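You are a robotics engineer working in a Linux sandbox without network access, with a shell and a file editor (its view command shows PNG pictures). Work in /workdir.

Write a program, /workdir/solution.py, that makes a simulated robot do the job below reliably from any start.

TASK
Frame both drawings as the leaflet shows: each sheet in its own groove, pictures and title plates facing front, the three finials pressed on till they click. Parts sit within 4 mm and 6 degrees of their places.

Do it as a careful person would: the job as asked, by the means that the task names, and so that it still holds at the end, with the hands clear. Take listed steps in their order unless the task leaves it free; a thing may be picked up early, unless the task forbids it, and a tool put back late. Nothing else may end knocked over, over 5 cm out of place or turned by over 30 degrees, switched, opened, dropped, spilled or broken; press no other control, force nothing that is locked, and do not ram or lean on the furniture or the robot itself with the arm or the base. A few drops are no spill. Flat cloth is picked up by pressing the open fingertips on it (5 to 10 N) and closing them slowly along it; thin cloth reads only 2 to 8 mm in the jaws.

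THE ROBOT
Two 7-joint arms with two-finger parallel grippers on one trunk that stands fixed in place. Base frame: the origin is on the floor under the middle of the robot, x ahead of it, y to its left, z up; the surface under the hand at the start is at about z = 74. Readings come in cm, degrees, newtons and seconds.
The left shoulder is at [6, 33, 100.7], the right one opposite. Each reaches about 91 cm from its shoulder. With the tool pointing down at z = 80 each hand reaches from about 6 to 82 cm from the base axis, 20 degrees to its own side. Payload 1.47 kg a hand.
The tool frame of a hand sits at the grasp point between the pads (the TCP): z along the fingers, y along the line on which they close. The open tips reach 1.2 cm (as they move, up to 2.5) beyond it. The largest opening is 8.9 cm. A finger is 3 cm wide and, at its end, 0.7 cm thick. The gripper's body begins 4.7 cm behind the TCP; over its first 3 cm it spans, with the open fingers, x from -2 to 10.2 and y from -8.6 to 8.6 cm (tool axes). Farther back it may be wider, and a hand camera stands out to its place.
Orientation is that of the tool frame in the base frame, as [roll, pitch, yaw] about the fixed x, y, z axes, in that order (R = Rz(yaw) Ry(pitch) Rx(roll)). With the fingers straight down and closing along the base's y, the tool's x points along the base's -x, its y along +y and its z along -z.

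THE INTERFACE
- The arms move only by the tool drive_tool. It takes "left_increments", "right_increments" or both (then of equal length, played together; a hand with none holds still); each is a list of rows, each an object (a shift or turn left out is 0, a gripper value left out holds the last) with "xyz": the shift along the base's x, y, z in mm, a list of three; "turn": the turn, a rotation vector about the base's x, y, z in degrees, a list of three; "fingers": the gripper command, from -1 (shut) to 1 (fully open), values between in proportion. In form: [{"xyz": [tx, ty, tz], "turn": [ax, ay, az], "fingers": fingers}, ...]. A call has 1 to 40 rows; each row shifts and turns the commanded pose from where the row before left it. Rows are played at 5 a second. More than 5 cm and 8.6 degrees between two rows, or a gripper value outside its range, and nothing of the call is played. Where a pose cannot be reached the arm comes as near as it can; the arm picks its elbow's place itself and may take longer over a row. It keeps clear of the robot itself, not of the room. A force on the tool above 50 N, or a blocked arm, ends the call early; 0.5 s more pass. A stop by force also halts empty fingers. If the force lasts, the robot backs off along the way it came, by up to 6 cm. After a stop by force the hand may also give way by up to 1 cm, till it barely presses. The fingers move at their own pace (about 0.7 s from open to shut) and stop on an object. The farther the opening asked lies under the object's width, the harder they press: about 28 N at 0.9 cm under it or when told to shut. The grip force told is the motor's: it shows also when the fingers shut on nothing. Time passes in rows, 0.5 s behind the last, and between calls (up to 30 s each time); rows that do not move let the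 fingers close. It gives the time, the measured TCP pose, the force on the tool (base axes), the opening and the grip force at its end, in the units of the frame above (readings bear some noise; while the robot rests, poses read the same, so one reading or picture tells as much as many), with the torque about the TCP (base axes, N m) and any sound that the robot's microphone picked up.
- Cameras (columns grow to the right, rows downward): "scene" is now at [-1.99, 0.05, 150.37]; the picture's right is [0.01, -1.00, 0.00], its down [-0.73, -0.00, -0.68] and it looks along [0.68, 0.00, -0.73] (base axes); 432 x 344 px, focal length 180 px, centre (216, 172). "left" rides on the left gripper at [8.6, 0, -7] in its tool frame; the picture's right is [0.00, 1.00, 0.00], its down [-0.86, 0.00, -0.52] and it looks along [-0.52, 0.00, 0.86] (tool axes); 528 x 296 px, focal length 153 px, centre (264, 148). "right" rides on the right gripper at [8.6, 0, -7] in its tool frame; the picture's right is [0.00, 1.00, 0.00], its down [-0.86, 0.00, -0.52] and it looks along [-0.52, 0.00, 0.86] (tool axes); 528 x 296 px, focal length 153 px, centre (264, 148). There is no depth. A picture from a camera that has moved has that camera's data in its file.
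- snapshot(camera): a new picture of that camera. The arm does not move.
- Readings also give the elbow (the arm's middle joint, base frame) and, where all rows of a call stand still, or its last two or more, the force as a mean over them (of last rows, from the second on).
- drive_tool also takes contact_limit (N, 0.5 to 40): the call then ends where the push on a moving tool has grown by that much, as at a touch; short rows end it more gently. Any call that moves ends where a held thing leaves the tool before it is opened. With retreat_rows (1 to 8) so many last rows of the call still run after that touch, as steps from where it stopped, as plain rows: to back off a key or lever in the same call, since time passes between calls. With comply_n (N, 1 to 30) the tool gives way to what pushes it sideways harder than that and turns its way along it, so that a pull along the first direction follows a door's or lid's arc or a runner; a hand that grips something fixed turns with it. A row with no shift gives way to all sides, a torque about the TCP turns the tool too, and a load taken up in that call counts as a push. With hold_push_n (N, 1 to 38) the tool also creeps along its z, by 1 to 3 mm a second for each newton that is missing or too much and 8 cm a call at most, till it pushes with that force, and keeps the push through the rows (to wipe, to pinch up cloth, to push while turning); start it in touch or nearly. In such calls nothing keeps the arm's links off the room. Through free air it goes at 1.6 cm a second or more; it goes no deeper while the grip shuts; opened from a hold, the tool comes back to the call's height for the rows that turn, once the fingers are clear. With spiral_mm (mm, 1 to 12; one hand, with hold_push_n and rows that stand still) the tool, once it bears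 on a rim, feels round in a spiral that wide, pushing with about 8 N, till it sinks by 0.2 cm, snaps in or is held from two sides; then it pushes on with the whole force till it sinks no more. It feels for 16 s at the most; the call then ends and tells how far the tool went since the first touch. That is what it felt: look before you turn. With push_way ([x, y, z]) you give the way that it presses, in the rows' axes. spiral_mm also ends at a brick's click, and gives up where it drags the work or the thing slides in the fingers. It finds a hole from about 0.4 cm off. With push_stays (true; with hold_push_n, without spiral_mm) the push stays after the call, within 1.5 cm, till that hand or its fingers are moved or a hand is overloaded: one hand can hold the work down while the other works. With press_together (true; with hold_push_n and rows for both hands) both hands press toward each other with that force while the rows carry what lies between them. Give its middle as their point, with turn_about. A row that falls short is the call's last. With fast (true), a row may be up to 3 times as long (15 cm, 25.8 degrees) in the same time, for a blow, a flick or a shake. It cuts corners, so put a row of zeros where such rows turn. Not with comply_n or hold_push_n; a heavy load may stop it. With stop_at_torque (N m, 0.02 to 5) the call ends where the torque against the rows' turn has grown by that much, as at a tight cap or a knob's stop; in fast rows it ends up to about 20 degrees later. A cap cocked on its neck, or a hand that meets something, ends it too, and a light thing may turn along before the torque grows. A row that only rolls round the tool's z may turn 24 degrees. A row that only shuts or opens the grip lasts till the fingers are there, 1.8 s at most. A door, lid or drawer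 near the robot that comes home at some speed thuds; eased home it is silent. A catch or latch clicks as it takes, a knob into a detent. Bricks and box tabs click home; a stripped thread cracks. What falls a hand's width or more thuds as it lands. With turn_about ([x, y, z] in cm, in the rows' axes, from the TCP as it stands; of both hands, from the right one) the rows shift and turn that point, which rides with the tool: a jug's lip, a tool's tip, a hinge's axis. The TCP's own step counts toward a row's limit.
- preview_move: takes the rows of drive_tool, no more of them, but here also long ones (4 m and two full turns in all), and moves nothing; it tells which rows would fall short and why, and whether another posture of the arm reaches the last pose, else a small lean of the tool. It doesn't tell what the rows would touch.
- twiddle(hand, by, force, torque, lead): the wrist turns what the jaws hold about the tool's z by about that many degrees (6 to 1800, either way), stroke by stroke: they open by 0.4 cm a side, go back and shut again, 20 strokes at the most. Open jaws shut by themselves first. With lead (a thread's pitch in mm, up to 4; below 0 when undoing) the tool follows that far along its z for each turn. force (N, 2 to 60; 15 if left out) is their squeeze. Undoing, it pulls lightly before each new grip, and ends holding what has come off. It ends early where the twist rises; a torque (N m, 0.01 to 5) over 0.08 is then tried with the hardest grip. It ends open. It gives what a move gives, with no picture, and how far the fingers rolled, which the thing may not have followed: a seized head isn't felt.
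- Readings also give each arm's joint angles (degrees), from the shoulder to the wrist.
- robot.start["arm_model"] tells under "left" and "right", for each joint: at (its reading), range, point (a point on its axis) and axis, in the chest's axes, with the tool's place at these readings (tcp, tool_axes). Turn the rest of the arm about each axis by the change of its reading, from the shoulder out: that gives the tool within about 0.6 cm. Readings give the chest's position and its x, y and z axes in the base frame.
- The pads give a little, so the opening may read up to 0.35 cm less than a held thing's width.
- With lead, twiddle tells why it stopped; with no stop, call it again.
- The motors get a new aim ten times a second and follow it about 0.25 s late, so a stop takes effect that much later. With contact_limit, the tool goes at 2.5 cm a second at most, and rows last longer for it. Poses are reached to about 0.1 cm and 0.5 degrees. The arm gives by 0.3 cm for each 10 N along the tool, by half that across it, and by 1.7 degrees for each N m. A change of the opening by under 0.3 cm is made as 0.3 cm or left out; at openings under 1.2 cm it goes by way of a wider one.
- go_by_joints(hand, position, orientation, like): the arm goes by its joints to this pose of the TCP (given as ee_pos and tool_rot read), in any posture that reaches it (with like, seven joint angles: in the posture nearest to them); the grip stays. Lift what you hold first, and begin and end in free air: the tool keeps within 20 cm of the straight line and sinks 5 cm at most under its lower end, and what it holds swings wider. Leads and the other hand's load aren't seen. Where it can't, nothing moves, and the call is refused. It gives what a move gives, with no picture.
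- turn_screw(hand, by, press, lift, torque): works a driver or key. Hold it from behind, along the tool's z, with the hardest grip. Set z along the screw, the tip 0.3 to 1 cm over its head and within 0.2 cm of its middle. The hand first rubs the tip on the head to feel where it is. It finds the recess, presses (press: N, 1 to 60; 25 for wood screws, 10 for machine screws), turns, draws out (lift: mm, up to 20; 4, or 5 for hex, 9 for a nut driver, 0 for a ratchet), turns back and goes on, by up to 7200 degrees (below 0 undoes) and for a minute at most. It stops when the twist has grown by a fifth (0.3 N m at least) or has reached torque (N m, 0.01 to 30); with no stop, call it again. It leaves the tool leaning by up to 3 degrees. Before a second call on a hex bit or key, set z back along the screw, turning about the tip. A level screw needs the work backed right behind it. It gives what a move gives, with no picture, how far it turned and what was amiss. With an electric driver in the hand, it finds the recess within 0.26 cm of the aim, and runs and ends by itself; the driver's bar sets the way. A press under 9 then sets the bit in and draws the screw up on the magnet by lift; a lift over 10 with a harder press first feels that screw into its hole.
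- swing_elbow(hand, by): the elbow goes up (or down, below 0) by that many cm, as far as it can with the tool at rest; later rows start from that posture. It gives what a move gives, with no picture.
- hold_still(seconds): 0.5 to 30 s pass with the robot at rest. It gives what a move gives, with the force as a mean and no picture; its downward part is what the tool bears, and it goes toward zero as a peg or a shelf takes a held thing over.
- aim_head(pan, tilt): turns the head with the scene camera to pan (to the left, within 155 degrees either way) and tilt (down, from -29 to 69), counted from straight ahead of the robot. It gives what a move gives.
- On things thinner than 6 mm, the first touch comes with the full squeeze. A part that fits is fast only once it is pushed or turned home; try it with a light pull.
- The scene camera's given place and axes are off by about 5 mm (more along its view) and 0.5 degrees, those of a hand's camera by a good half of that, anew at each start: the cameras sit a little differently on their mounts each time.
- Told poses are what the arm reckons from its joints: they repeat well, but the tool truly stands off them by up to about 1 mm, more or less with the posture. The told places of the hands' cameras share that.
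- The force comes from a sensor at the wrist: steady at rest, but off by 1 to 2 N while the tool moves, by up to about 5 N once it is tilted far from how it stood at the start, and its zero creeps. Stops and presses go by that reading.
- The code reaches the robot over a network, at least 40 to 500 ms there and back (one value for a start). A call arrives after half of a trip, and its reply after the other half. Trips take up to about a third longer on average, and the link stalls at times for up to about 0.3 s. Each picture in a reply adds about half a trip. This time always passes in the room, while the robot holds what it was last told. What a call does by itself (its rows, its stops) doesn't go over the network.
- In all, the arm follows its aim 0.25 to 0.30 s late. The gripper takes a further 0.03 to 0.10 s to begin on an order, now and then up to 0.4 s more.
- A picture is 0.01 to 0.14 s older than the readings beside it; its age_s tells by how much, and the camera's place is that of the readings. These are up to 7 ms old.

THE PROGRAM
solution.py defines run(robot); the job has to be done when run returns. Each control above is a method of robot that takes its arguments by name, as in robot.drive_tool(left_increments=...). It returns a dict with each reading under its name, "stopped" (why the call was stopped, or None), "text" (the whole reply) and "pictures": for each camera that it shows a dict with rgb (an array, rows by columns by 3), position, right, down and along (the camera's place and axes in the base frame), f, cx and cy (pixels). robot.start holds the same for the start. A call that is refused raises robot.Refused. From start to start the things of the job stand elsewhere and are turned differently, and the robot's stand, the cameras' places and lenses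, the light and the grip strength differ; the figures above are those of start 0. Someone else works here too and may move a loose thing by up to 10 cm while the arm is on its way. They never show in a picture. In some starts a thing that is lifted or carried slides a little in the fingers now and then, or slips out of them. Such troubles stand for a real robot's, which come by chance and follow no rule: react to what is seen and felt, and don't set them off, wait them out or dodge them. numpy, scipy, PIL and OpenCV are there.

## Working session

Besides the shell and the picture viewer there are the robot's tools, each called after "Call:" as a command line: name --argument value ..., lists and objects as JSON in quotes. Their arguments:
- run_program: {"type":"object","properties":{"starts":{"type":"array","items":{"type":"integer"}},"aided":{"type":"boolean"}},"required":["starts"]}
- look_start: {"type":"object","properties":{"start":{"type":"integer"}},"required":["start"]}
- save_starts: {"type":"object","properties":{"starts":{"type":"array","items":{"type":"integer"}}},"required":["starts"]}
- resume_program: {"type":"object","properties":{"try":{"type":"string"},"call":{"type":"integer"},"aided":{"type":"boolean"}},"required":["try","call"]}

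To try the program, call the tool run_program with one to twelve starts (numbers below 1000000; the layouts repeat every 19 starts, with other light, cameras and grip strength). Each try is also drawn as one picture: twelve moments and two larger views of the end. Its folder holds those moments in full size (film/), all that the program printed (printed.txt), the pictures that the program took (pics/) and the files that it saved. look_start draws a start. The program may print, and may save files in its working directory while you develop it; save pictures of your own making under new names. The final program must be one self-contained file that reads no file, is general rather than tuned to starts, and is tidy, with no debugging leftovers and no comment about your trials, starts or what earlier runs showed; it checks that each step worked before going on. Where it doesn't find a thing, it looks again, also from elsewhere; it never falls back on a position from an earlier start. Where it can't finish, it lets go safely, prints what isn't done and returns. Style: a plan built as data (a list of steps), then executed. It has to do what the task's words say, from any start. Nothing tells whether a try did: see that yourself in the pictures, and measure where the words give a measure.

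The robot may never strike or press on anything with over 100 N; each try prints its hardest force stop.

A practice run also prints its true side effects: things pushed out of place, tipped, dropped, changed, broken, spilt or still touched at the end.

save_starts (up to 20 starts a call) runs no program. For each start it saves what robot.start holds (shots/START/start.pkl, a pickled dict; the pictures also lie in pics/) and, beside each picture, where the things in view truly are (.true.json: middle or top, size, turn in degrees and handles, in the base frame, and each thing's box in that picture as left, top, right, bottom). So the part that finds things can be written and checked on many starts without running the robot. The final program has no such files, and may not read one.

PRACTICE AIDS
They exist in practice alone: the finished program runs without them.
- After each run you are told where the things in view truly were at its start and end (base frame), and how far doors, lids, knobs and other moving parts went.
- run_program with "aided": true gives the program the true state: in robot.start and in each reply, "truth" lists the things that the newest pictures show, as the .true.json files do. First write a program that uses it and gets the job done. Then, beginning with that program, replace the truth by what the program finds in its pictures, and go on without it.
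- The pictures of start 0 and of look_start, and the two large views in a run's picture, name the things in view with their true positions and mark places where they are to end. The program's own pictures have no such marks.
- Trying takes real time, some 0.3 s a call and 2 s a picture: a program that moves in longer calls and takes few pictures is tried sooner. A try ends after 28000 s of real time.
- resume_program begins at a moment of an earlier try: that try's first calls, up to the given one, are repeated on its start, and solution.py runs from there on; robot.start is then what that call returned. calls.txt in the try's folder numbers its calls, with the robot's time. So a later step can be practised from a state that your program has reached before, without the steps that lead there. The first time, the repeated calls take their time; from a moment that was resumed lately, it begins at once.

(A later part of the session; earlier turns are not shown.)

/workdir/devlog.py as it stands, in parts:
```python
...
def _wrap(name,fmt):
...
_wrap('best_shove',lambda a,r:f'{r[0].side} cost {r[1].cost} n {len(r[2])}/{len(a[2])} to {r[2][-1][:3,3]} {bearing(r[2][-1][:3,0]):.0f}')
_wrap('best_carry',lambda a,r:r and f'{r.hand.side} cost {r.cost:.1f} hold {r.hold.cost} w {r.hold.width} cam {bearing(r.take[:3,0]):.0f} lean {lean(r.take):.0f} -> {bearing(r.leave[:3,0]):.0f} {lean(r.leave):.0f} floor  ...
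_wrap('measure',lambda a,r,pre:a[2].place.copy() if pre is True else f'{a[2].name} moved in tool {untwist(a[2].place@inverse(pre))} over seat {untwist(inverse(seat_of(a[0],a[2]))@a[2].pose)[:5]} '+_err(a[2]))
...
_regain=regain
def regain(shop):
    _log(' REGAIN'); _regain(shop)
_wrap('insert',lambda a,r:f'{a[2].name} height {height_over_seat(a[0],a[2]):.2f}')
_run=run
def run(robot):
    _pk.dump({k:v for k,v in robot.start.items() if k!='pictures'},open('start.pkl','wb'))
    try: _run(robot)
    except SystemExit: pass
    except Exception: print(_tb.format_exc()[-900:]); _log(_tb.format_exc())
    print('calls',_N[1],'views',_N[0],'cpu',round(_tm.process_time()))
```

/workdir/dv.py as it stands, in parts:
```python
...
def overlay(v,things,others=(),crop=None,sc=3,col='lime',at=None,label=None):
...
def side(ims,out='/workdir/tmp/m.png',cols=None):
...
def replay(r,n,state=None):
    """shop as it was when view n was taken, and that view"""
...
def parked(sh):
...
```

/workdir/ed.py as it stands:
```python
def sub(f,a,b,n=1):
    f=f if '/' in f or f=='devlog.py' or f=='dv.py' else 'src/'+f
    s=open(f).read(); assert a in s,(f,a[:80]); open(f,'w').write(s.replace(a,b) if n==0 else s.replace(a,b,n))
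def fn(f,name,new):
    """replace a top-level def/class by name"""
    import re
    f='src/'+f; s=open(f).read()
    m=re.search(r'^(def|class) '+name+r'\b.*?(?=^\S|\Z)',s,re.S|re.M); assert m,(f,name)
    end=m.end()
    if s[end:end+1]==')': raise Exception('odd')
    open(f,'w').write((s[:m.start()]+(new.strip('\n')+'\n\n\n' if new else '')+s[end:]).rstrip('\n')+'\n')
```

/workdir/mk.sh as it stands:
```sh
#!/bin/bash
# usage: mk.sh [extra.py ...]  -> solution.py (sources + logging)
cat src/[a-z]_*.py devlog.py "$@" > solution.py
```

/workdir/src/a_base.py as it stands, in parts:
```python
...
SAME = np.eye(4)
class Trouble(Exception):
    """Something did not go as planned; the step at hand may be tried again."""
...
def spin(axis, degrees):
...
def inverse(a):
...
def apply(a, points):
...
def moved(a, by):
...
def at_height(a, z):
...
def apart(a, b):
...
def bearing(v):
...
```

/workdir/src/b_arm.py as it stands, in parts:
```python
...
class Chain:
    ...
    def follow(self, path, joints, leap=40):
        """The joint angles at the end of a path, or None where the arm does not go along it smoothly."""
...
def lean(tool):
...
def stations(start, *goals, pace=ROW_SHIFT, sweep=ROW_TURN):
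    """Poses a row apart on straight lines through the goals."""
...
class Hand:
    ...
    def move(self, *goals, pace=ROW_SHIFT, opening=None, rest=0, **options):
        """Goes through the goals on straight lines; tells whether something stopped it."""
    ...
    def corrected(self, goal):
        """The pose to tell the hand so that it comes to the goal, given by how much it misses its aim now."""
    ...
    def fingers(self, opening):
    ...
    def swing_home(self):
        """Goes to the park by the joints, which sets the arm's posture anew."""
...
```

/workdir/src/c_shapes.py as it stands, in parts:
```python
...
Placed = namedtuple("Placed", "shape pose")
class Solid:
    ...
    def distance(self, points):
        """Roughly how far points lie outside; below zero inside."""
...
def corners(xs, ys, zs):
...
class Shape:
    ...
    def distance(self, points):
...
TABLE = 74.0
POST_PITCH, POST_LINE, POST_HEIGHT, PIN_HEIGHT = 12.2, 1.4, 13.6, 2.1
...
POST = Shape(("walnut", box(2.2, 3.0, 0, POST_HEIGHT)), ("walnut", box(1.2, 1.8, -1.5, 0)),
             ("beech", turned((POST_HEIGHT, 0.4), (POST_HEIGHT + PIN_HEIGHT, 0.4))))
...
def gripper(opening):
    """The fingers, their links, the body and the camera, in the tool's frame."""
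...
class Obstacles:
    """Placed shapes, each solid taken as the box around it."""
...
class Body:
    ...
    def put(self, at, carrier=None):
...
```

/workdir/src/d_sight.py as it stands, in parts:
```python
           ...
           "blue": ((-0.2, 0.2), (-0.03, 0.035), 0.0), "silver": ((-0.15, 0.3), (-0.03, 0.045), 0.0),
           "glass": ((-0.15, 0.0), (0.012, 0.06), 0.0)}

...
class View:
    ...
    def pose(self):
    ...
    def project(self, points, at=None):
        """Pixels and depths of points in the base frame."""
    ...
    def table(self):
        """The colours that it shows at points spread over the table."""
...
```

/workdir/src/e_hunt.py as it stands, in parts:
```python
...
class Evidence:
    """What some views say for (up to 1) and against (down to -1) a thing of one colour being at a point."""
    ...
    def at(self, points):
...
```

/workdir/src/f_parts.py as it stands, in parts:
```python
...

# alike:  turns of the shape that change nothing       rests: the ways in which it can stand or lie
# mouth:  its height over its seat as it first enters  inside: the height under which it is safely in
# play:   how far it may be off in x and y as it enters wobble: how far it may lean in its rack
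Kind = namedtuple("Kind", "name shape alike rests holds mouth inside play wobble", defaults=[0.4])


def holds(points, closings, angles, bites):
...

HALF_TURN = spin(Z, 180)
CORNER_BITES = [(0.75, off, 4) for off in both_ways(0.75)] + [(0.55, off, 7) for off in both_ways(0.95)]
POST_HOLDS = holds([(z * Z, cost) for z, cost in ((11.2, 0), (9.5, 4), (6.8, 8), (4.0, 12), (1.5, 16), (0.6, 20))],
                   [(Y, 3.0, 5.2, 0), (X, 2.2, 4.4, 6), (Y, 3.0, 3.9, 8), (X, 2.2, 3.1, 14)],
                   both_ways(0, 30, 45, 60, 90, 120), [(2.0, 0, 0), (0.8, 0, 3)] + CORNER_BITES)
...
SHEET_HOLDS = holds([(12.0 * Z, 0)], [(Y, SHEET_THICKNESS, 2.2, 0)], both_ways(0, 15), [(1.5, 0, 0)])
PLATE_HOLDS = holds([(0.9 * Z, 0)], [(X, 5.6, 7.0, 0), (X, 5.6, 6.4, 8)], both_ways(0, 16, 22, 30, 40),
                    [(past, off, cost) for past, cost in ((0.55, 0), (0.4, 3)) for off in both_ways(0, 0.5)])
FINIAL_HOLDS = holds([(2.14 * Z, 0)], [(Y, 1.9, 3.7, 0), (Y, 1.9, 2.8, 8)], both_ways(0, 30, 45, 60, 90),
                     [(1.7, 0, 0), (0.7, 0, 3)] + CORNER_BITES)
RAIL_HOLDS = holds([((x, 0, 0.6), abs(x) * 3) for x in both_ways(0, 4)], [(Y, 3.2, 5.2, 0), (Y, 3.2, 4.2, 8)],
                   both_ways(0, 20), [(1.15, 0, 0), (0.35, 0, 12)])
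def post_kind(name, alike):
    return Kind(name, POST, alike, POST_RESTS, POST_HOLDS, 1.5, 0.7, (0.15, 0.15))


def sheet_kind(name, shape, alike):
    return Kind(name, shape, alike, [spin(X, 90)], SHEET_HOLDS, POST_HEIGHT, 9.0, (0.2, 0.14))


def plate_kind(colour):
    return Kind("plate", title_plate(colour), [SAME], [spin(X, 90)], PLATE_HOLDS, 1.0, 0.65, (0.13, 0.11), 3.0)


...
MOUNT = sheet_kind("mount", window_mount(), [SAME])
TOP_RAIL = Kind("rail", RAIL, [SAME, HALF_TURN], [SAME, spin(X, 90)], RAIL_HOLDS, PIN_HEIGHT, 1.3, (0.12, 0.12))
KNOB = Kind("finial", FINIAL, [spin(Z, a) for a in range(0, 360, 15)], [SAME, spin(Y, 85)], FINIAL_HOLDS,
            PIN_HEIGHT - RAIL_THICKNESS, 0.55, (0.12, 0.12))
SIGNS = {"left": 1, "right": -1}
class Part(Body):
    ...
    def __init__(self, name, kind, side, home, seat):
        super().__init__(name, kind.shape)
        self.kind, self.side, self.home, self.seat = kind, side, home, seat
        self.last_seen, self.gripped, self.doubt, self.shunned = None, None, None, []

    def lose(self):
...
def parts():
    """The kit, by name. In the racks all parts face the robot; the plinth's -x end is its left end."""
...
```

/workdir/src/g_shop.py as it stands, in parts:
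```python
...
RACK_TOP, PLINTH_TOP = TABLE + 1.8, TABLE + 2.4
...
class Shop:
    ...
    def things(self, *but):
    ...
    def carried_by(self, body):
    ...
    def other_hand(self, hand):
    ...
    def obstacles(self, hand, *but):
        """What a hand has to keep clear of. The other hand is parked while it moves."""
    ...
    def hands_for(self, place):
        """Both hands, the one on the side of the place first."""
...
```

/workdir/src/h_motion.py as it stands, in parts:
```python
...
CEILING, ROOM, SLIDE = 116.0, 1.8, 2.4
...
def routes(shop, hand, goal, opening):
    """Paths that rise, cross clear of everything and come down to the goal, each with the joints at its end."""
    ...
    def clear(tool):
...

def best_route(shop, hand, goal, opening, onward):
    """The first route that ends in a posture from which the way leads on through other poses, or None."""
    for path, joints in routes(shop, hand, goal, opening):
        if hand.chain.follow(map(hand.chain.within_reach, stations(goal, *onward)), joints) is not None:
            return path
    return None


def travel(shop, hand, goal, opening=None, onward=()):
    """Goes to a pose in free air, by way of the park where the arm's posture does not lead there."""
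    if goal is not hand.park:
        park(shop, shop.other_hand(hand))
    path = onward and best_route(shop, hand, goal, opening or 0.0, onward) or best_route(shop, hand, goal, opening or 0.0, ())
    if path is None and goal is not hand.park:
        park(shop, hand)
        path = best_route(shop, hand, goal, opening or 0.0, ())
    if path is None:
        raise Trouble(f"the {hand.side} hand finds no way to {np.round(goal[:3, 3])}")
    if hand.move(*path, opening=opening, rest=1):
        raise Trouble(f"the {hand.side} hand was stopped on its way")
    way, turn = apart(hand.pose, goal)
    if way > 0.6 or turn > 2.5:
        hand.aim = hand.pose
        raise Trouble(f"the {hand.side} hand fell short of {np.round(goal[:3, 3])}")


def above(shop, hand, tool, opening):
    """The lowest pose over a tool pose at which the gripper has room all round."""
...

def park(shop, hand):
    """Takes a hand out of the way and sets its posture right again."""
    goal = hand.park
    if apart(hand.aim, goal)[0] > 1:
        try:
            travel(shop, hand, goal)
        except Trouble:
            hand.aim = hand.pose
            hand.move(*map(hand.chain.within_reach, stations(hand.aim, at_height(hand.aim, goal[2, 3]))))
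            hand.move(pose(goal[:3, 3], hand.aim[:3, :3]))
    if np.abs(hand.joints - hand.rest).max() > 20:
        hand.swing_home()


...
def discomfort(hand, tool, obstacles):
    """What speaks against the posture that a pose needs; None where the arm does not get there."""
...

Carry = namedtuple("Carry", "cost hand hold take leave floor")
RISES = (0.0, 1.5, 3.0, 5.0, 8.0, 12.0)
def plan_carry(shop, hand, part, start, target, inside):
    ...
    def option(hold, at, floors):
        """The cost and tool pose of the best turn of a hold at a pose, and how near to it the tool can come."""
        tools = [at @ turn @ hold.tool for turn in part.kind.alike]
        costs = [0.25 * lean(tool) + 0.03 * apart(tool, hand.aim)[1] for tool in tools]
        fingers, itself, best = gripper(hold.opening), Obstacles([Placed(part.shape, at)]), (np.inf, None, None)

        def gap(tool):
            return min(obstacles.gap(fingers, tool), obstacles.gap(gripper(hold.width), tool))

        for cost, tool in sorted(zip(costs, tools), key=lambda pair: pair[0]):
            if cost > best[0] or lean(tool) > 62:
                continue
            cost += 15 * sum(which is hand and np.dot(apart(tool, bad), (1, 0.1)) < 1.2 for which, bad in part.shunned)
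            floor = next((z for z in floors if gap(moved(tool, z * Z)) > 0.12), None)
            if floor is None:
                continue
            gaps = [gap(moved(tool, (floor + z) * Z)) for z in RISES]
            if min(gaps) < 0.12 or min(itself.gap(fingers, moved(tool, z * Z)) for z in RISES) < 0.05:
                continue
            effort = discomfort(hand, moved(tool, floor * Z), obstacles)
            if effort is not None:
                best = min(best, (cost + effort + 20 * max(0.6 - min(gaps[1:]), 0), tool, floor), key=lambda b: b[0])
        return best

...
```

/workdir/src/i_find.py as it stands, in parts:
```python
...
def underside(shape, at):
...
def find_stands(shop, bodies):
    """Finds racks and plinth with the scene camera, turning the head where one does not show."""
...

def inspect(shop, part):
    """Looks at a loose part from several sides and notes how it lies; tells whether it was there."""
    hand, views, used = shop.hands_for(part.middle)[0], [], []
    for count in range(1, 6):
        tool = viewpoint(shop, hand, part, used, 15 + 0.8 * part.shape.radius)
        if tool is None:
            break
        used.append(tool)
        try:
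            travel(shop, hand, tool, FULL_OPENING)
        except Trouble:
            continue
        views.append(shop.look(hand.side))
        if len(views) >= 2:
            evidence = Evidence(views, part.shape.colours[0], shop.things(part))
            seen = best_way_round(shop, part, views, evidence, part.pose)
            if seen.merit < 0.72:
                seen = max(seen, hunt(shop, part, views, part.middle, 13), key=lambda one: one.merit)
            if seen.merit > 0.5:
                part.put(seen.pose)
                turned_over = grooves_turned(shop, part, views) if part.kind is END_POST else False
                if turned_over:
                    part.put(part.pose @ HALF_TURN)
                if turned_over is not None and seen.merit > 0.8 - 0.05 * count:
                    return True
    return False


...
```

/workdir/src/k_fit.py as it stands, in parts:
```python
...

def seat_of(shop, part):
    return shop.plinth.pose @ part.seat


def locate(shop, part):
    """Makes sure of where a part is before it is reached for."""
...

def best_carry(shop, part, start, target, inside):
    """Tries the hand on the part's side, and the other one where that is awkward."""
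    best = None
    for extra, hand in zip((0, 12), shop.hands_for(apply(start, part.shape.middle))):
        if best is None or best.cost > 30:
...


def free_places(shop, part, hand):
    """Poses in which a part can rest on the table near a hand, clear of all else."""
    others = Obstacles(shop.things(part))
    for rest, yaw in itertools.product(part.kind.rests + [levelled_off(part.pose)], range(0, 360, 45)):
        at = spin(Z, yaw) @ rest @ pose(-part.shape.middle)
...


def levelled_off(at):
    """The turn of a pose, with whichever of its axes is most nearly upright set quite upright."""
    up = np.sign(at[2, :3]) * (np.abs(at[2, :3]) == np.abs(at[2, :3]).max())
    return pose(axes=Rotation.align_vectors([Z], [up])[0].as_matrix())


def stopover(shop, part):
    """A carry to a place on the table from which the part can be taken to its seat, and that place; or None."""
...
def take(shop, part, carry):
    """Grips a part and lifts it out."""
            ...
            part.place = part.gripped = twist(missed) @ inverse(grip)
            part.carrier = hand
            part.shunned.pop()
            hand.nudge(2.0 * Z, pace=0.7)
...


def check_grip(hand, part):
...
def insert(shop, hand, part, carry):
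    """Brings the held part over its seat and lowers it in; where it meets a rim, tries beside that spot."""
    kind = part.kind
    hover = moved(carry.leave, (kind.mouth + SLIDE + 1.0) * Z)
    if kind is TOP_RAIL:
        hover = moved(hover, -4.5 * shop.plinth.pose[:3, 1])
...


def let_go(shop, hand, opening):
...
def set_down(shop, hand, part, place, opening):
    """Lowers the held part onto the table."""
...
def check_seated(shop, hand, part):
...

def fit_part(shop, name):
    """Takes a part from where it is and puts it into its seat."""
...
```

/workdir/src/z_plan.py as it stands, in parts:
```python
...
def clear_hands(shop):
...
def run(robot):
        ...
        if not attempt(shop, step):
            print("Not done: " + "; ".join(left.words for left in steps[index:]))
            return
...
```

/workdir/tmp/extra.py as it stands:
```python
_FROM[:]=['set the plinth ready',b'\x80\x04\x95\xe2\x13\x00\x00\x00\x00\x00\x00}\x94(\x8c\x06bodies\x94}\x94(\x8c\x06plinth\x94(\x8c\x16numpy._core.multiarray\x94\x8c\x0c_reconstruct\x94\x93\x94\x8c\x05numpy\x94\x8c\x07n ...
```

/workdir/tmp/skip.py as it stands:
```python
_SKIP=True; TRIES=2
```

```bash
cd /workdir && ./py - <<'E'
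from ed import *
fn('h_motion.py','best_route','''
def best_route(shop, hand, goal, opening=None, onward=()):
    """The first route that ends in a posture from which the way leads on through other poses, or None."""
    for path, joints in routes(shop, hand, goal, opening or 0.0):
        if hand.chain.follow(map(hand.chain.within_reach, stations(goal, *onward)), joints) is not None:
            return path
    return None
''')
fn('h_motion.py','travel','''
def travel(shop, hand, goal, opening=None, onward=()):
    """Goes to a pose in free air, by way of the park where the arm's posture does not lead there."""
    park(shop, shop.other_hand(hand))
    path = best_route(shop, hand, goal, opening, onward)
    if path is None:
        park(shop, hand)
        path = best_route(shop, hand, goal, opening, onward) or best_route(shop, hand, goal, opening)
    if path is None:
        raise Trouble(f"the {hand.side} hand finds no way to {np.round(goal[:3, 3])}")
    if hand.move(*path, opening=opening, rest=1):
        raise Trouble(f"the {hand.side} hand was stopped on its way")
    way, turn = apart(hand.pose, goal)
    if way > 0.6 or turn > 2.5:
        hand.aim = hand.pose
        raise Trouble(f"the {hand.side} hand fell short of {np.round(goal[:3, 3])}")
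''')
fn('h_motion.py','park','''
def park(shop, hand):
    """Takes a hand out of the way and sets its posture right again."""
    if apart(hand.aim, hand.park)[0] > 1:
        top = at_height(hand.aim, hand.park[2, 3])
        plain = [*map(hand.chain.within_reach, stations(hand.aim, top)), pose(hand.park[:3, 3], top[:3, :3])]
        if hand.move(*(best_route(shop, hand, hand.park) or plain)) or hand.pose[2, 3] < hand.park[2, 3] - 5:
            raise Trouble(f"the {hand.side} hand does not get out of the way")
    if np.abs(hand.joints - hand.rest).max() > 20 or apart(hand.pose, hand.aim)[0] > 1:
        hand.swing_home()
''')
sub('d_sight.py','''"glass": ((-0.15, 0.0), (0.012, 0.06), 0.0)}''','''"glass": ((-0.15, 0.0), (0.012, 0.06), 0.0), "cloth": ((-3.0, -0.35), (-0.5, 0.5), 0.0)}''')
sub('f_parts.py','''        self.last_seen, self.gripped, self.doubt, self.shunned = None, None, None, []
''','''        self.last_seen, self.gripped, self.doubt, self.carry = None, None, None, None
        self.shunned, self.folds = [], np.empty((0, 3))

    @property
    def held(self):
        return isinstance(self.carrier, Hand)
''')
sub('i_find.py','''def inspect(shop, part):''','''def folds_near(shop, part, views):
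    """Points beside a part that the cloth on the table may take up."""
    outline = apply(part.pose, part.shape.corners)
    low, high = outline.min(axis=0) - 3, outline.max(axis=0) + 3
    points = corners(np.arange(low[0], high[0], 0.6), np.arange(low[1], high[1], 0.6), TABLE + np.arange(0.2, 5, 0.6))
    points = points[part.shape.distance(apply(inverse(part.pose), points)) > 0]
    return points[Evidence(views, "cloth", shop.things()).at(points) > 0.6]


def inspect(shop, part):''')
sub('i_find.py','''seen.merit > 0.8 - 0.05 * count:
                    return True''','''seen.merit > 0.8 - 0.05 * count:
                    part.folds = folds_near(shop, part, views)
                    return True''')
sub('h_motion.py','''            floor = next((z for z in floors''','''            pinched = np.abs(apply(inverse(tool), part.folds) - 0.7 * Z) < (1.8, hold.opening / 2 + 0.8, 2.2)
            cost += 8 * np.sqrt(pinched.all(axis=1).sum())
            floor = next((z for z in floors''')
E
cat > tmp/a.py <<'E'
from dv import *
sh,v=replay('019_start4',16); p=sh.parts['left post']
V=[replay('019_start4',n)[1] for n in (14,15)]
parked(sh)
t0=time.time(); p.folds=folds_near(sh,p,V); print(len(p.folds),time.time()-t0)
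ims=[]
for v in V+[v]:
    im=overlay(v,[p.placed],sc=1.5); D=ImageDraw.Draw(im)
    for px in v.project(p.folds)[0]*1.5: D.point(tuple(px),fill='red')
    ims.append(im)
side(ims,cols=2)
c,pl=stopover(sh,p); print(c.cost,c.hold.cost,c.hold.width,c.hold.opening,(inverse(p.pose)@c.take)[:3,3],lean(c.take),bearing(c.take[:3,0]),pl,time.time()-t0)
E
./py tmp/a.py
```

```text
1917 0.028087139129638672
65.12989391079032 27 3.0 5.2 [-1.95  0.   -0.35] 5.279714952500488 70.16562720516824 [[ 0.    0.71  0.71 32.98]
 [-0.    0.71 -0.71 37.02]
 [-1.    0.    0.   75.1 ]
 [ 0.    0.    0.    1.  ]] 118.52440404891968
```

View /workdir/tmp/m.png

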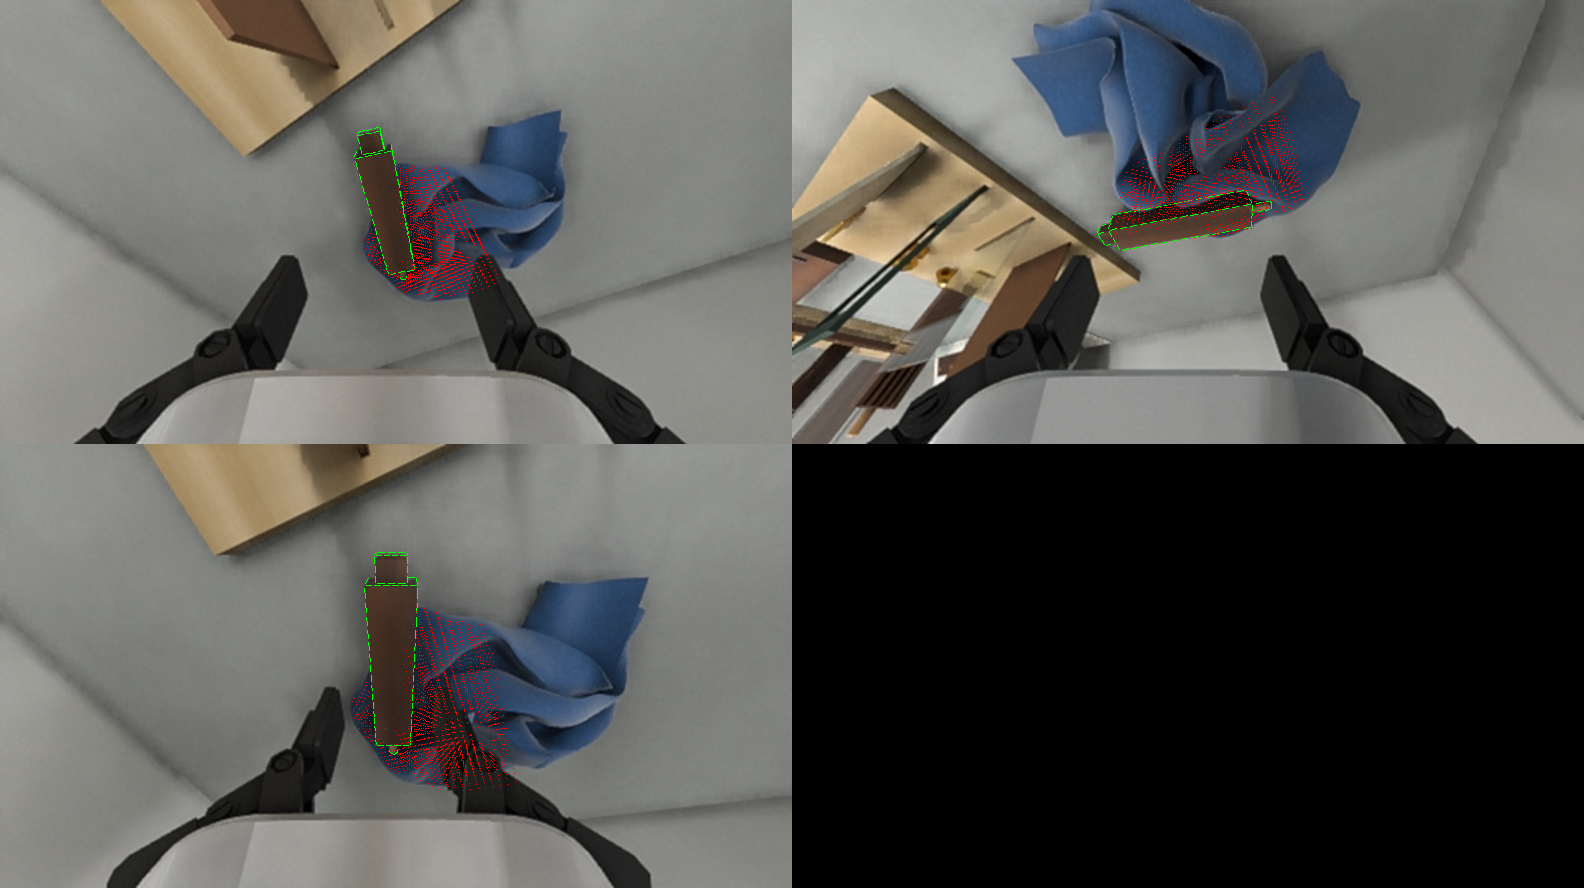

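```bash
cd /workdir && ./py - <<'E'
from ed import *
s=open('src/h_motion.py').read()
s=s[:s.index('Carry = namedtuple')]+'''Grasp = namedtuple("Grasp", "cost tool floor")
Carry = namedtuple("Carry", "cost hand hold take leave")
RISES = (0.0, 1.5, 3.0, 5.0, 8.0, 12.0)
MOST_LEAN = 62


class Stance:
    """A part at one pose, and how well a hand can hold it there. It may be let go `slack` above that pose."""

    def __init__(self, shop, hand, part, at, slack=0.0):
        self.hand, self.part, self.at, self.grasps = hand, part, at, {}
        self.obstacles, self.itself = shop.obstacles(hand, part), Obstacles([Placed(part.shape, at)])
        self.floors = np.linspace(0, slack, 12 if slack else 1)

    def tools(self, hold):
        return [tool for turn in self.part.kind.alike for tool in [self.at @ turn @ hold.tool] if lean(tool) < MOST_LEAN]

    def gap(self, hold, tool):
        return min(self.obstacles.gap(gripper(opening), tool) for opening in (hold.opening, hold.width))

    def objections(self, hold, tool):
        """The cost of leaning, of turning the hand, of a grip that has failed and of cloth between the fingers."""
        failed = sum(hand is self.hand and np.dot(apart(tool, bad), (1, 0.1)) < 1.2 for hand, bad in self.part.shunned)
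        pinched = np.abs(apply(inverse(tool), self.part.folds) - 0.7 * Z) < (1.7, hold.opening / 2 + 0.4, 2.1)
        return 0.25 * lean(tool) + 0.03 * apart(tool, self.hand.aim)[1] + 15 * failed + 8 * np.sqrt(pinched.all(axis=1).sum())

    def grasp(self, hold):
        """The best turn of a hold, with its cost and how near to its pose the tool can come."""
        if id(hold) in self.grasps:
            return self.grasps[id(hold)]
        best = Grasp(np.inf, None, None)
        for cost, tool in sorted(((self.objections(hold, tool), tool) for tool in self.tools(hold)), key=lambda pair: pair[0]):
            if cost > best.cost or min(self.itself.gap(gripper(hold.opening), moved(tool, z * Z)) for z in RISES) < 0.05:
                continue
            floor = next((z for z in self.floors if self.gap(hold, moved(tool, z * Z)) > 0.12), None)
            if floor is None:
                continue
            gap = min(self.gap(hold, moved(tool, (floor + z) * Z)) for z in RISES[1:])
            effort = discomfort(self.hand, moved(tool, floor * Z), self.obstacles) if gap > 0.12 else None
            if effort is not None:
                best = min(best, Grasp(cost + effort + 20 * max(0.6 - gap, 0), tool, floor), key=lambda grasp: grasp.cost)
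        return self.grasps.setdefault(id(hold), best)


def plan_carry(start, target, limit=np.inf):
    """The best way, cheaper than the limit, to carry a part from one stance to another; or None."""
    best = None
    for hold in start.part.kind.holds:
        if hold.cost >= limit:
            break
        if target.tools(hold) and hold.cost + start.grasp(hold).cost < limit:
            cost = hold.cost + start.grasp(hold).cost + target.grasp(hold).cost
            if cost < limit:
                best, limit = Carry(cost, start.hand, hold, start.grasp(hold).tool, target.grasp(hold).tool), cost
    return best
'''
open('src/h_motion.py','w').write(s)
fn('k_fit.py','best_carry','''
def seat_stance(shop, hand, part):
    return Stance(shop, hand, part, seat_of(shop, part), 0.6 * part.kind.inside)


def best_carry(shop, part):
    """The best way to the seat: with the hand on the part's side, or with the other one where that is awkward."""
    best = None
    for extra, hand in zip((0, 12), shop.hands_for(part.middle)):
        limit = np.inf if best is None else best.cost - extra
        if limit > 18:
            carry = plan_carry(Stance(shop, hand, part, part.pose), seat_stance(shop, hand, part), limit)
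            best = best if carry is None else carry._replace(cost=carry.cost + extra)
    return best
''')
fn('k_fit.py','stopover','''
def stopover(shop, part, limit):
    """A carry to a place on the table from which the part can be taken to its seat, and that place; or None."""
    hand, best = shop.hands_for(part.middle)[0], None
    start, seat = Stance(shop, hand, part, part.pose), seat_stance(shop, hand, part)
    for place in free_places(shop, part, hand):
        if part.shape is POST and place[2, 2] > 0.9:
            continue
        stop = Stance(shop, hand, part, place)
        second = plan_carry(stop, seat, min(limit, AWKWARD))
        first = second and plan_carry(start, Stance(shop, hand, part, place, 0.2), limit - second.cost)
        if first is not None:
            best, limit = (first, place), first.cost + second.cost
    return best
''')
sub('k_fit.py','''def seat_of(''','''AWKWARD = 60


def seat_of(''')
fn('k_fit.py','fit_part','''
def pick_up(shop, part):
    """Takes a part so that it can be fitted, laying it down anew first where that is needed."""
    for _ in range(4):
        locate(shop, part)
        if part.carrier is shop.plinth:
            return
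        carry = best_carry(shop, part)
        limit = np.inf if carry is None else carry.cost
        detour = stopover(shop, part, limit) if limit > AWKWARD else None
        if detour is not None:
            take(shop, part, detour[0])
            set_down(shop, part, detour[1])
        elif carry is not None:
            take(shop, part, carry)
            return
        else:
            raise Trouble(f"the {part.name} cannot be taken as it lies")
    raise Trouble(f"the {part.name} does not come to lie well")


def fit_part(shop, name):
    """Takes a part from where it is and puts it into its seat."""
    part = shop.parts[name]
    if part.held and part.carry.leave[2, 3] < PLINTH_TOP:
        put_aside(shop, part)
    if not part.held:
        pick_up(shop, part)
    if part.held:
        hand = part.carrier
        insert(shop, hand, part)
        part.place, part.carrier = part.seat, shop.plinth
        let_go(shop, hand, part.carry.hold.opening)
        check_seated(shop, hand, part)
''')
E
grep -n "carry" src/k_fit.py | sed -n 1,60p
```

```text
43:def best_carry(shop, part):
49:            carry = plan_carry(Stance(shop, hand, part, part.pose), seat_stance(shop, hand, part), limit)
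50:            best = best if carry is None else carry._replace(cost=carry.cost + extra)
71:    """A carry to a place on the table from which the part can be taken to its seat, and that place; or None."""
78:        second = plan_carry(stop, seat, min(limit, AWKWARD))
79:        first = second and plan_carry(start, Stance(shop, hand, part, place, 0.2), limit - second.cost)
99:def take(shop, part, carry):
101:    hand, hold = carry.hand, carry.hold
102:    grip = inverse(part.pose) @ carry.take
103:    part.shunned.append((hand, carry.take))
104:    travel(shop, hand, above(shop, hand, carry.take, hold.opening), hold.opening, [at_height(carry.leave, carry.take[2, 3] + 10)])
170:def insert(shop, hand, part, carry):
173:    hover = moved(carry.leave, (kind.mouth + SLIDE + 1.0) * Z)
176:    travel(shop, hand, above(shop, hand, moved(hover, -3 * Z), carry.hold.opening))
229:        carry = best_carry(shop, part)
230:        limit = np.inf if carry is None else carry.cost
235:        elif carry is not None:
236:            take(shop, part, carry)
246:    if part.held and part.carry.leave[2, 3] < PLINTH_TOP:
254:        let_go(shop, hand, part.carry.hold.opening)
```

```bash
cd /workdir && ./py - <<'E'
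from ed import *
sub('h_motion.py','"cost hand hold take leave")','"cost hand hold take leave stop", defaults=[None])')
fn('k_fit.py','free_places','''
def free_place(shop, part, hand, turn):
    """A pose in which a part, turned so, rests on the table near a hand and clear of all else; or None."""
    others, at = Obstacles(shop.things(part)), turn @ pose(-part.shape.middle)
    at = moved(at, (TABLE - underside(part.shape, at)) * Z)
    spots = [moved(at, (x, y * hand.sign, 0)) for x, y in ((38, 32), (36, 42), (36, 24), (46, 46), (32, 14))]
    return next((spot for spot in spots if others.gap(part.shape, spot) > 3.5), None)
''')
fn('k_fit.py','stopover','''
def stopover(shop, part, limit):
    """A carry to a place on the table from which the part goes to its seat at less than this cost in all; or None."""
    hand, best = shop.hands_for(part.middle)[0], None
    start, seat = Stance(shop, hand, part, part.pose), seat_stance(shop, hand, part)
    for rest, yaw in itertools.product(part.kind.rests + [levelled_off(part.pose)], range(0, 360, 45)):
        place = free_place(shop, part, hand, spin(Z, yaw) @ rest)
        if place is None or (part.shape is POST and place[2, 2] > 0.9):
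            continue
        second = plan_carry(Stance(shop, hand, part, place), seat, min(limit, AWKWARD))
        first = second and plan_carry(start, Stance(shop, hand, part, place, 0.2), limit - second.cost)
        if first is not None:
            best, limit = first._replace(stop=place), first.cost + second.cost
    return best


def choose_carry(shop, part):
    """The way to the seat or, where that is awkward, to a place where the part lies better."""
    carry = best_carry(shop, part)
    if carry is None or carry.cost > AWKWARD:
        carry = stopover(shop, part, np.inf if carry is None else carry.cost) or carry
    if carry is None:
        raise Trouble(f"the {part.name} cannot be taken as it lies")
    return carry
''')
fn('k_fit.py','pick_up','')
fn('k_fit.py','fit_part','''
def fit_part(shop, name):
    """Takes a part from where it is and puts it into its seat."""
    part = shop.parts[name]
    for _ in range(5):
        if not part.held:
            locate(shop, part)
            if part.carrier is shop.plinth:
                return
            take(shop, part, choose_carry(shop, part))
        hand, carry = part.carrier, part.carry
        if carry.stop is not None:
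            set_down(shop, hand, part, carry.stop)
            continue
        insert(shop, hand, part)
        part.place, part.carrier = part.seat, shop.plinth
        let_go(shop, hand, carry.hold.opening)
        check_seated(shop, hand, part)
    if part.carrier is not shop.plinth:
        raise Trouble(f"the {name} does not come to lie well")
''')
sub('k_fit.py','''            part.carrier = hand
            part.shunned.pop()''','''            part.carrier, part.carry, part.folds = hand, carry, part.folds[:0]
            part.shunned.pop()''')
sub('k_fit.py','''def insert(shop, hand, part, carry):''','def insert(shop, hand, part):')
sub('k_fit.py','''    kind = part.kind
    hover = moved(carry.leave, (kind.mouth + SLIDE + 1.0) * Z)
''','''    kind, carry = part.kind, part.carry
    leave = min(seat_stance(shop, hand, part).tools(carry.hold), key=lambda tool: apart(tool, carry.leave)[1], default=carry.leave)
    hover = moved(leave, (kind.mouth + SLIDE + 1.0) * Z)
''')
fn('k_fit.py','set_down','''
def set_down(shop, hand, part, place):
    """Lowers the held part onto the table."""
    goal, opening = place @ inverse(part.place), part.carry.hold.opening
    travel(shop, hand, above(shop, hand, moved(goal, 1.5 * Z), opening))
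    hand.move(hand.corrected(moved(goal, -0.5 * Z)), pace=0.25, contact_limit=3)
    check_grip(hand, part)
    part.put(place)
    let_go(shop, hand, opening)
''')
sub('k_fit.py','''    part = shop.parts[name]
    top = apply(''','''    fit_part(shop, name)
    part = shop.parts[name]
    top = apply(''')
fn('z_plan.py','regain','''
def regain(shop):
    """After trouble: takes the hands out of the way and looks for what has been moved."""
    for hand in shop.hands.values():
        hand.aim = hand.pose
        for part in shop.carried_by(hand):
            if hand.opening < 0.12:
                part.lose()
    clear_hands(shop)
    if shop.doubted:
        find_stands(shop, shop.doubted)
        shop.doubted.clear()


def give_up(shop):
    """Puts down what a hand still holds and takes the hands clear."""
    with contextlib.suppress(Trouble):
        for part in [part for part in shop.parts.values() if part.held]:
            place = free_place(shop, part, part.carrier, levelled_off(part.pose) @ pose(axes=part.pose[:3, :3]))
            if place is not None:
                set_down(shop, part.carrier, part, place)
        clear_hands(shop)
''')
fn('k_fit.py','levelled_off','''
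def levelled_off(at):
    """The turn of a pose, with whichever of its axes is most nearly upright set quite upright."""
    axis = at[:3, np.abs(at[2, :3]).argmax()]
    return pose(axes=Rotation.align_vectors([Z], [axis * np.sign(axis[2])])[0].as_matrix() @ at[:3, :3])
''')
sub('z_plan.py','levelled_off(part.pose) @ pose(axes=part.pose[:3, :3])','levelled_off(part.pose)')
sub('z_plan.py','''            print("Not done: "''','''            give_up(shop)
            print("Not done: "''')
sub('devlog.py',''' floor {r.floor:.1f}')''',''' {r.stop is not None}')''')
sub('devlog.py',"_wrap('best_carry'","_wrap('choose_carry'")
E
cat > tmp/a.py <<'E'
from dv import *
sh,v=replay('019_start4',16); p=sh.parts['left post']
V=[replay('019_start4',n)[1] for n in (14,15)]
parked(sh)
t0=time.time(); p.folds=folds_near(sh,p,V); print(len(p.folds),time.time()-t0)
c=choose_carry(sh,p); print(c.cost,c.hold.cost,c.hold.width,c.hold.opening,(inverse(p.pose)@c.take)[:3,3],lean(c.take),bearing(c.take[:3,0]),c.stop,time.time()-t0)
for r,n,name in(('019_start0',87,'right finial'),('019_start6',97,'left finial'),('019_start10',110,'left title plate'),('019_start10',110,'right title plate'),('019_start10',14,'left backing')):
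    sh,v=replay(r,n); p=sh.parts[name]; t0=time.time()
    c=choose_carry(sh,p); print(name,c.hand.side,c.cost,c.hold.cost,lean(c.take),bearing(c.take[:3,0]),lean(c.leave),c.stop is not None,time.time()-t0)
E
./py tmp/a.py
```

```text
1917 0.024698257446289062
60.44360240977508 27 3.0 5.2 [-1.95  0.   -0.35] 5.279714952500488 70.16562720516824 [[ 0.    0.71  0.71 32.98]
 [-0.    0.71 -0.71 37.02]
 [-1.    0.    0.   75.1 ]
 [ 0.    0.    0.    1.  ]] 37.917752742767334
right finial right 23.51715708300344 7 5.794344561677637 21.735586975943594 0.0 True 173.77102041244507
left finial right 52.96402484124958 7 40.06861787589562 -168.39492321991466 44.99222244272126 False 5.893713474273682
left title plate left 29.332019210587625 0 16.140990253307326 179.28471787205538 15.986703306333075 False 1.9983625411987305
right title plate right 28.125419404788126 3 16.057252269192706 179.80115243836087 15.986703306333075 False 1.969984769821167
left backing left 0.8331690515638766 0 0.013772605566657188 89.32396170200919 0.0 False 0.06044960021972656
```

```bash
cd /workdir && cat > tmp/a.py <<'E'
from dv import *
import cProfile,pstats
sh,v=replay('019_start4',16); p=sh.parts['left post']
V=[replay('019_start4',n)[1] for n in (14,15)]
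parked(sh)
p.folds=folds_near(sh,p,V)
cProfile.run('c=choose_carry(sh,p)','tmp/prof')
pstats.Stats('tmp/prof').sort_stats('cumtime').print_stats(18)
E
./py tmp/a.py | cut -c1-150 | tail -25
```

```text
   Ordered by: cumulative time
   List reduced from 237 to 18 due to restriction <18>

   ncalls  tottime  percall  cumtime  percall filename:lineno(function)
        1    0.000    0.000   62.841   62.841 {built-in method builtins.exec}
        1    0.000    0.000   62.841   62.841 <string>:1(<module>)
        1    0.000    0.000   62.841   62.841 all:1650(choose_carry)
       32    0.090    0.003   62.792    1.962 all:1167(plan_carry)
    57452    0.167    0.000   61.735    0.001 all:1149(grasp)
        1    0.003    0.003   51.856   51.856 all:1635(stopover)
     1813    0.014    0.000   42.569    0.023 all:1090(discomfort)
     2675    0.057    0.000   42.541    0.016 all:1081(postures)
     3120    0.083    0.000   35.645    0.011 all:167(follow)
    24614    4.073    0.000   35.506    0.001 all:152(solve)
232637/129228    0.088    0.000   16.124    0.000 {built-in method builtins.min}
   102556    4.518    0.000   15.395    0.000 all:479(gap)
   189068    3.480    0.000   12.106    0.000 all:78(between)
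   130099    5.847    0.000   11.509    0.000 all:142(forward)
    81872    0.178    0.000   11.224    0.000 all:1155(<genexpr>)
        1    0.000    0.000   10.985   10.985 all:1610(best_carry)
```

```bash
cd /workdir && ./py - <<'E'
from ed import *
fn('k_fit.py','stopover','''
def stopover(shop, part, limit):
    """A carry to a place on the table from which the part goes to its seat at less than this cost in all; or None."""
    hand, best = shop.hands_for(part.middle)[0], None
    start, seat = Stance(shop, hand, part, part.pose), seat_stance(shop, hand, part)
    for turn in part.kind.stops:
        place = free_place(shop, part, hand, turn)
        second = place is not None and plan_carry(Stance(shop, hand, part, place), seat, min(limit, AWKWARD))
        first = second and plan_carry(start, Stance(shop, hand, part, place, 0.2), limit - second.cost)
        if first:
            best, limit = first._replace(stop=place), first.cost + second.cost - 8
    return best
''')
sub('f_parts.py','''# alike:  turns of the shape that change nothing       rests: the ways in which it can stand or lie
# mouth:  its height over its seat as it first enters  inside: the height under which it is safely in
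# play:   how far it may be off in x and y as it enters wobble: how far it may lean in its rack
Kind = namedtuple("Kind", "name shape alike rests holds mouth inside play wobble", defaults=[0.4])
''','''# alike: turns of the shape that change nothing
# rests: the ways in which it can stand or lie; stops: the ways in which it may be put down to be taken anew
# mouth: its height over its seat as it first enters; inside: the height under which it is safely in
# play: how far it may be off in x and y as it enters; wobble: how far it may lean in its rack
Kind = namedtuple("Kind", "name shape alike rests stops holds mouth inside play wobble", defaults=[0.4])
''')
sub('f_parts.py','''HALF_TURN = spin(Z, 180)''','''def all_round(*rests):
    return [spin(Z, yaw) @ rest for rest in rests for yaw in range(0, 360, 45)]


HALF_TURN = spin(Z, 180)''')
sub('f_parts.py','POST_RESTS, POST_HOLDS','POST_RESTS, all_round(spin(Y, 90), spin(Y, -90), spin(X, 90)), POST_HOLDS')
sub('f_parts.py','[spin(X, 90)], SHEET_HOLDS','[spin(X, 90)], [], SHEET_HOLDS')
sub('f_parts.py','[spin(X, 90)], PLATE_HOLDS','[spin(X, 90)], [], PLATE_HOLDS')
sub('f_parts.py','[SAME, spin(X, 90)], RAIL_HOLDS, PIN_HEIGHT, 1.3, (0.12, 0.12))','[SAME, spin(X, 90)], all_round(SAME)[:4], RAIL_HOLDS,\n                PIN_HEIGHT, 1.3, (0.12, 0.12))')
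sub('f_parts.py','''[SAME, spin(Y, 85)], FINIAL_HOLDS,
            PIN''','''[SAME, spin(Y, 85)],
            [SAME] + all_round(spin(Y, 85)), FINIAL_HOLDS, PIN''')
E
cat > tmp/a.py <<'E'
from dv import *
sh,v=replay('019_start4',16); p=sh.parts['left post']
V=[replay('019_start4',n)[1] for n in (14,15)]
parked(sh)
t0=time.time(); p.folds=folds_near(sh,p,V); print(len(p.folds),time.time()-t0)
c=choose_carry(sh,p); print(c.cost,c.hold.cost,c.hold.width,c.hold.opening,(inverse(p.pose)@c.take)[:3,3],lean(c.take),bearing(c.take[:3,0]),c.stop,time.time()-t0)
for r,n,name in(('019_start0',87,'right finial'),('019_start6',97,'left finial')):
    sh,v=replay(r,n); p=sh.parts[name]; t0=time.time()
    c=choose_carry(sh,p); print(name,c.hand.side,c.cost,c.hold.cost,lean(c.take),bearing(c.take[:3,0]),lean(c.leave),c.stop,time.time()-t0)
E
./py tmp/a.py; ./mk.sh tmp/skip.py; sed -i 's/TRIES=2/TRIES=3/' tmp/skip.py; ./mk.sh tmp/skip.py
```

```text
1917 0.025206327438354492
60.44360240977508 27 3.0 5.2 [-1.95  0.   -0.35] 5.279714952500488 70.16562720516824 [[ 0.    0.71  0.71 32.98]
 [-0.    0.71 -0.71 37.02]
 [-1.    0.    0.   75.1 ]
 [ 0.    0.    0.    1.  ]] 38.67248558998108
right finial right 32.90390697461541 7 5.794344561677637 -158.2644130240564 5.000000000000064 [[  0.09   0.     1.    36.51]
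 [  0.     1.     0.   -32.  ]
 [ -1.     0.     0.09  74.84]
 [  0.     0.     0.     1.  ]] 35.427571058273315
left finial right 52.96402484124958 7 40.06861787589562 -168.39492321991466 44.99222244272126 None 5.886463403701782
```

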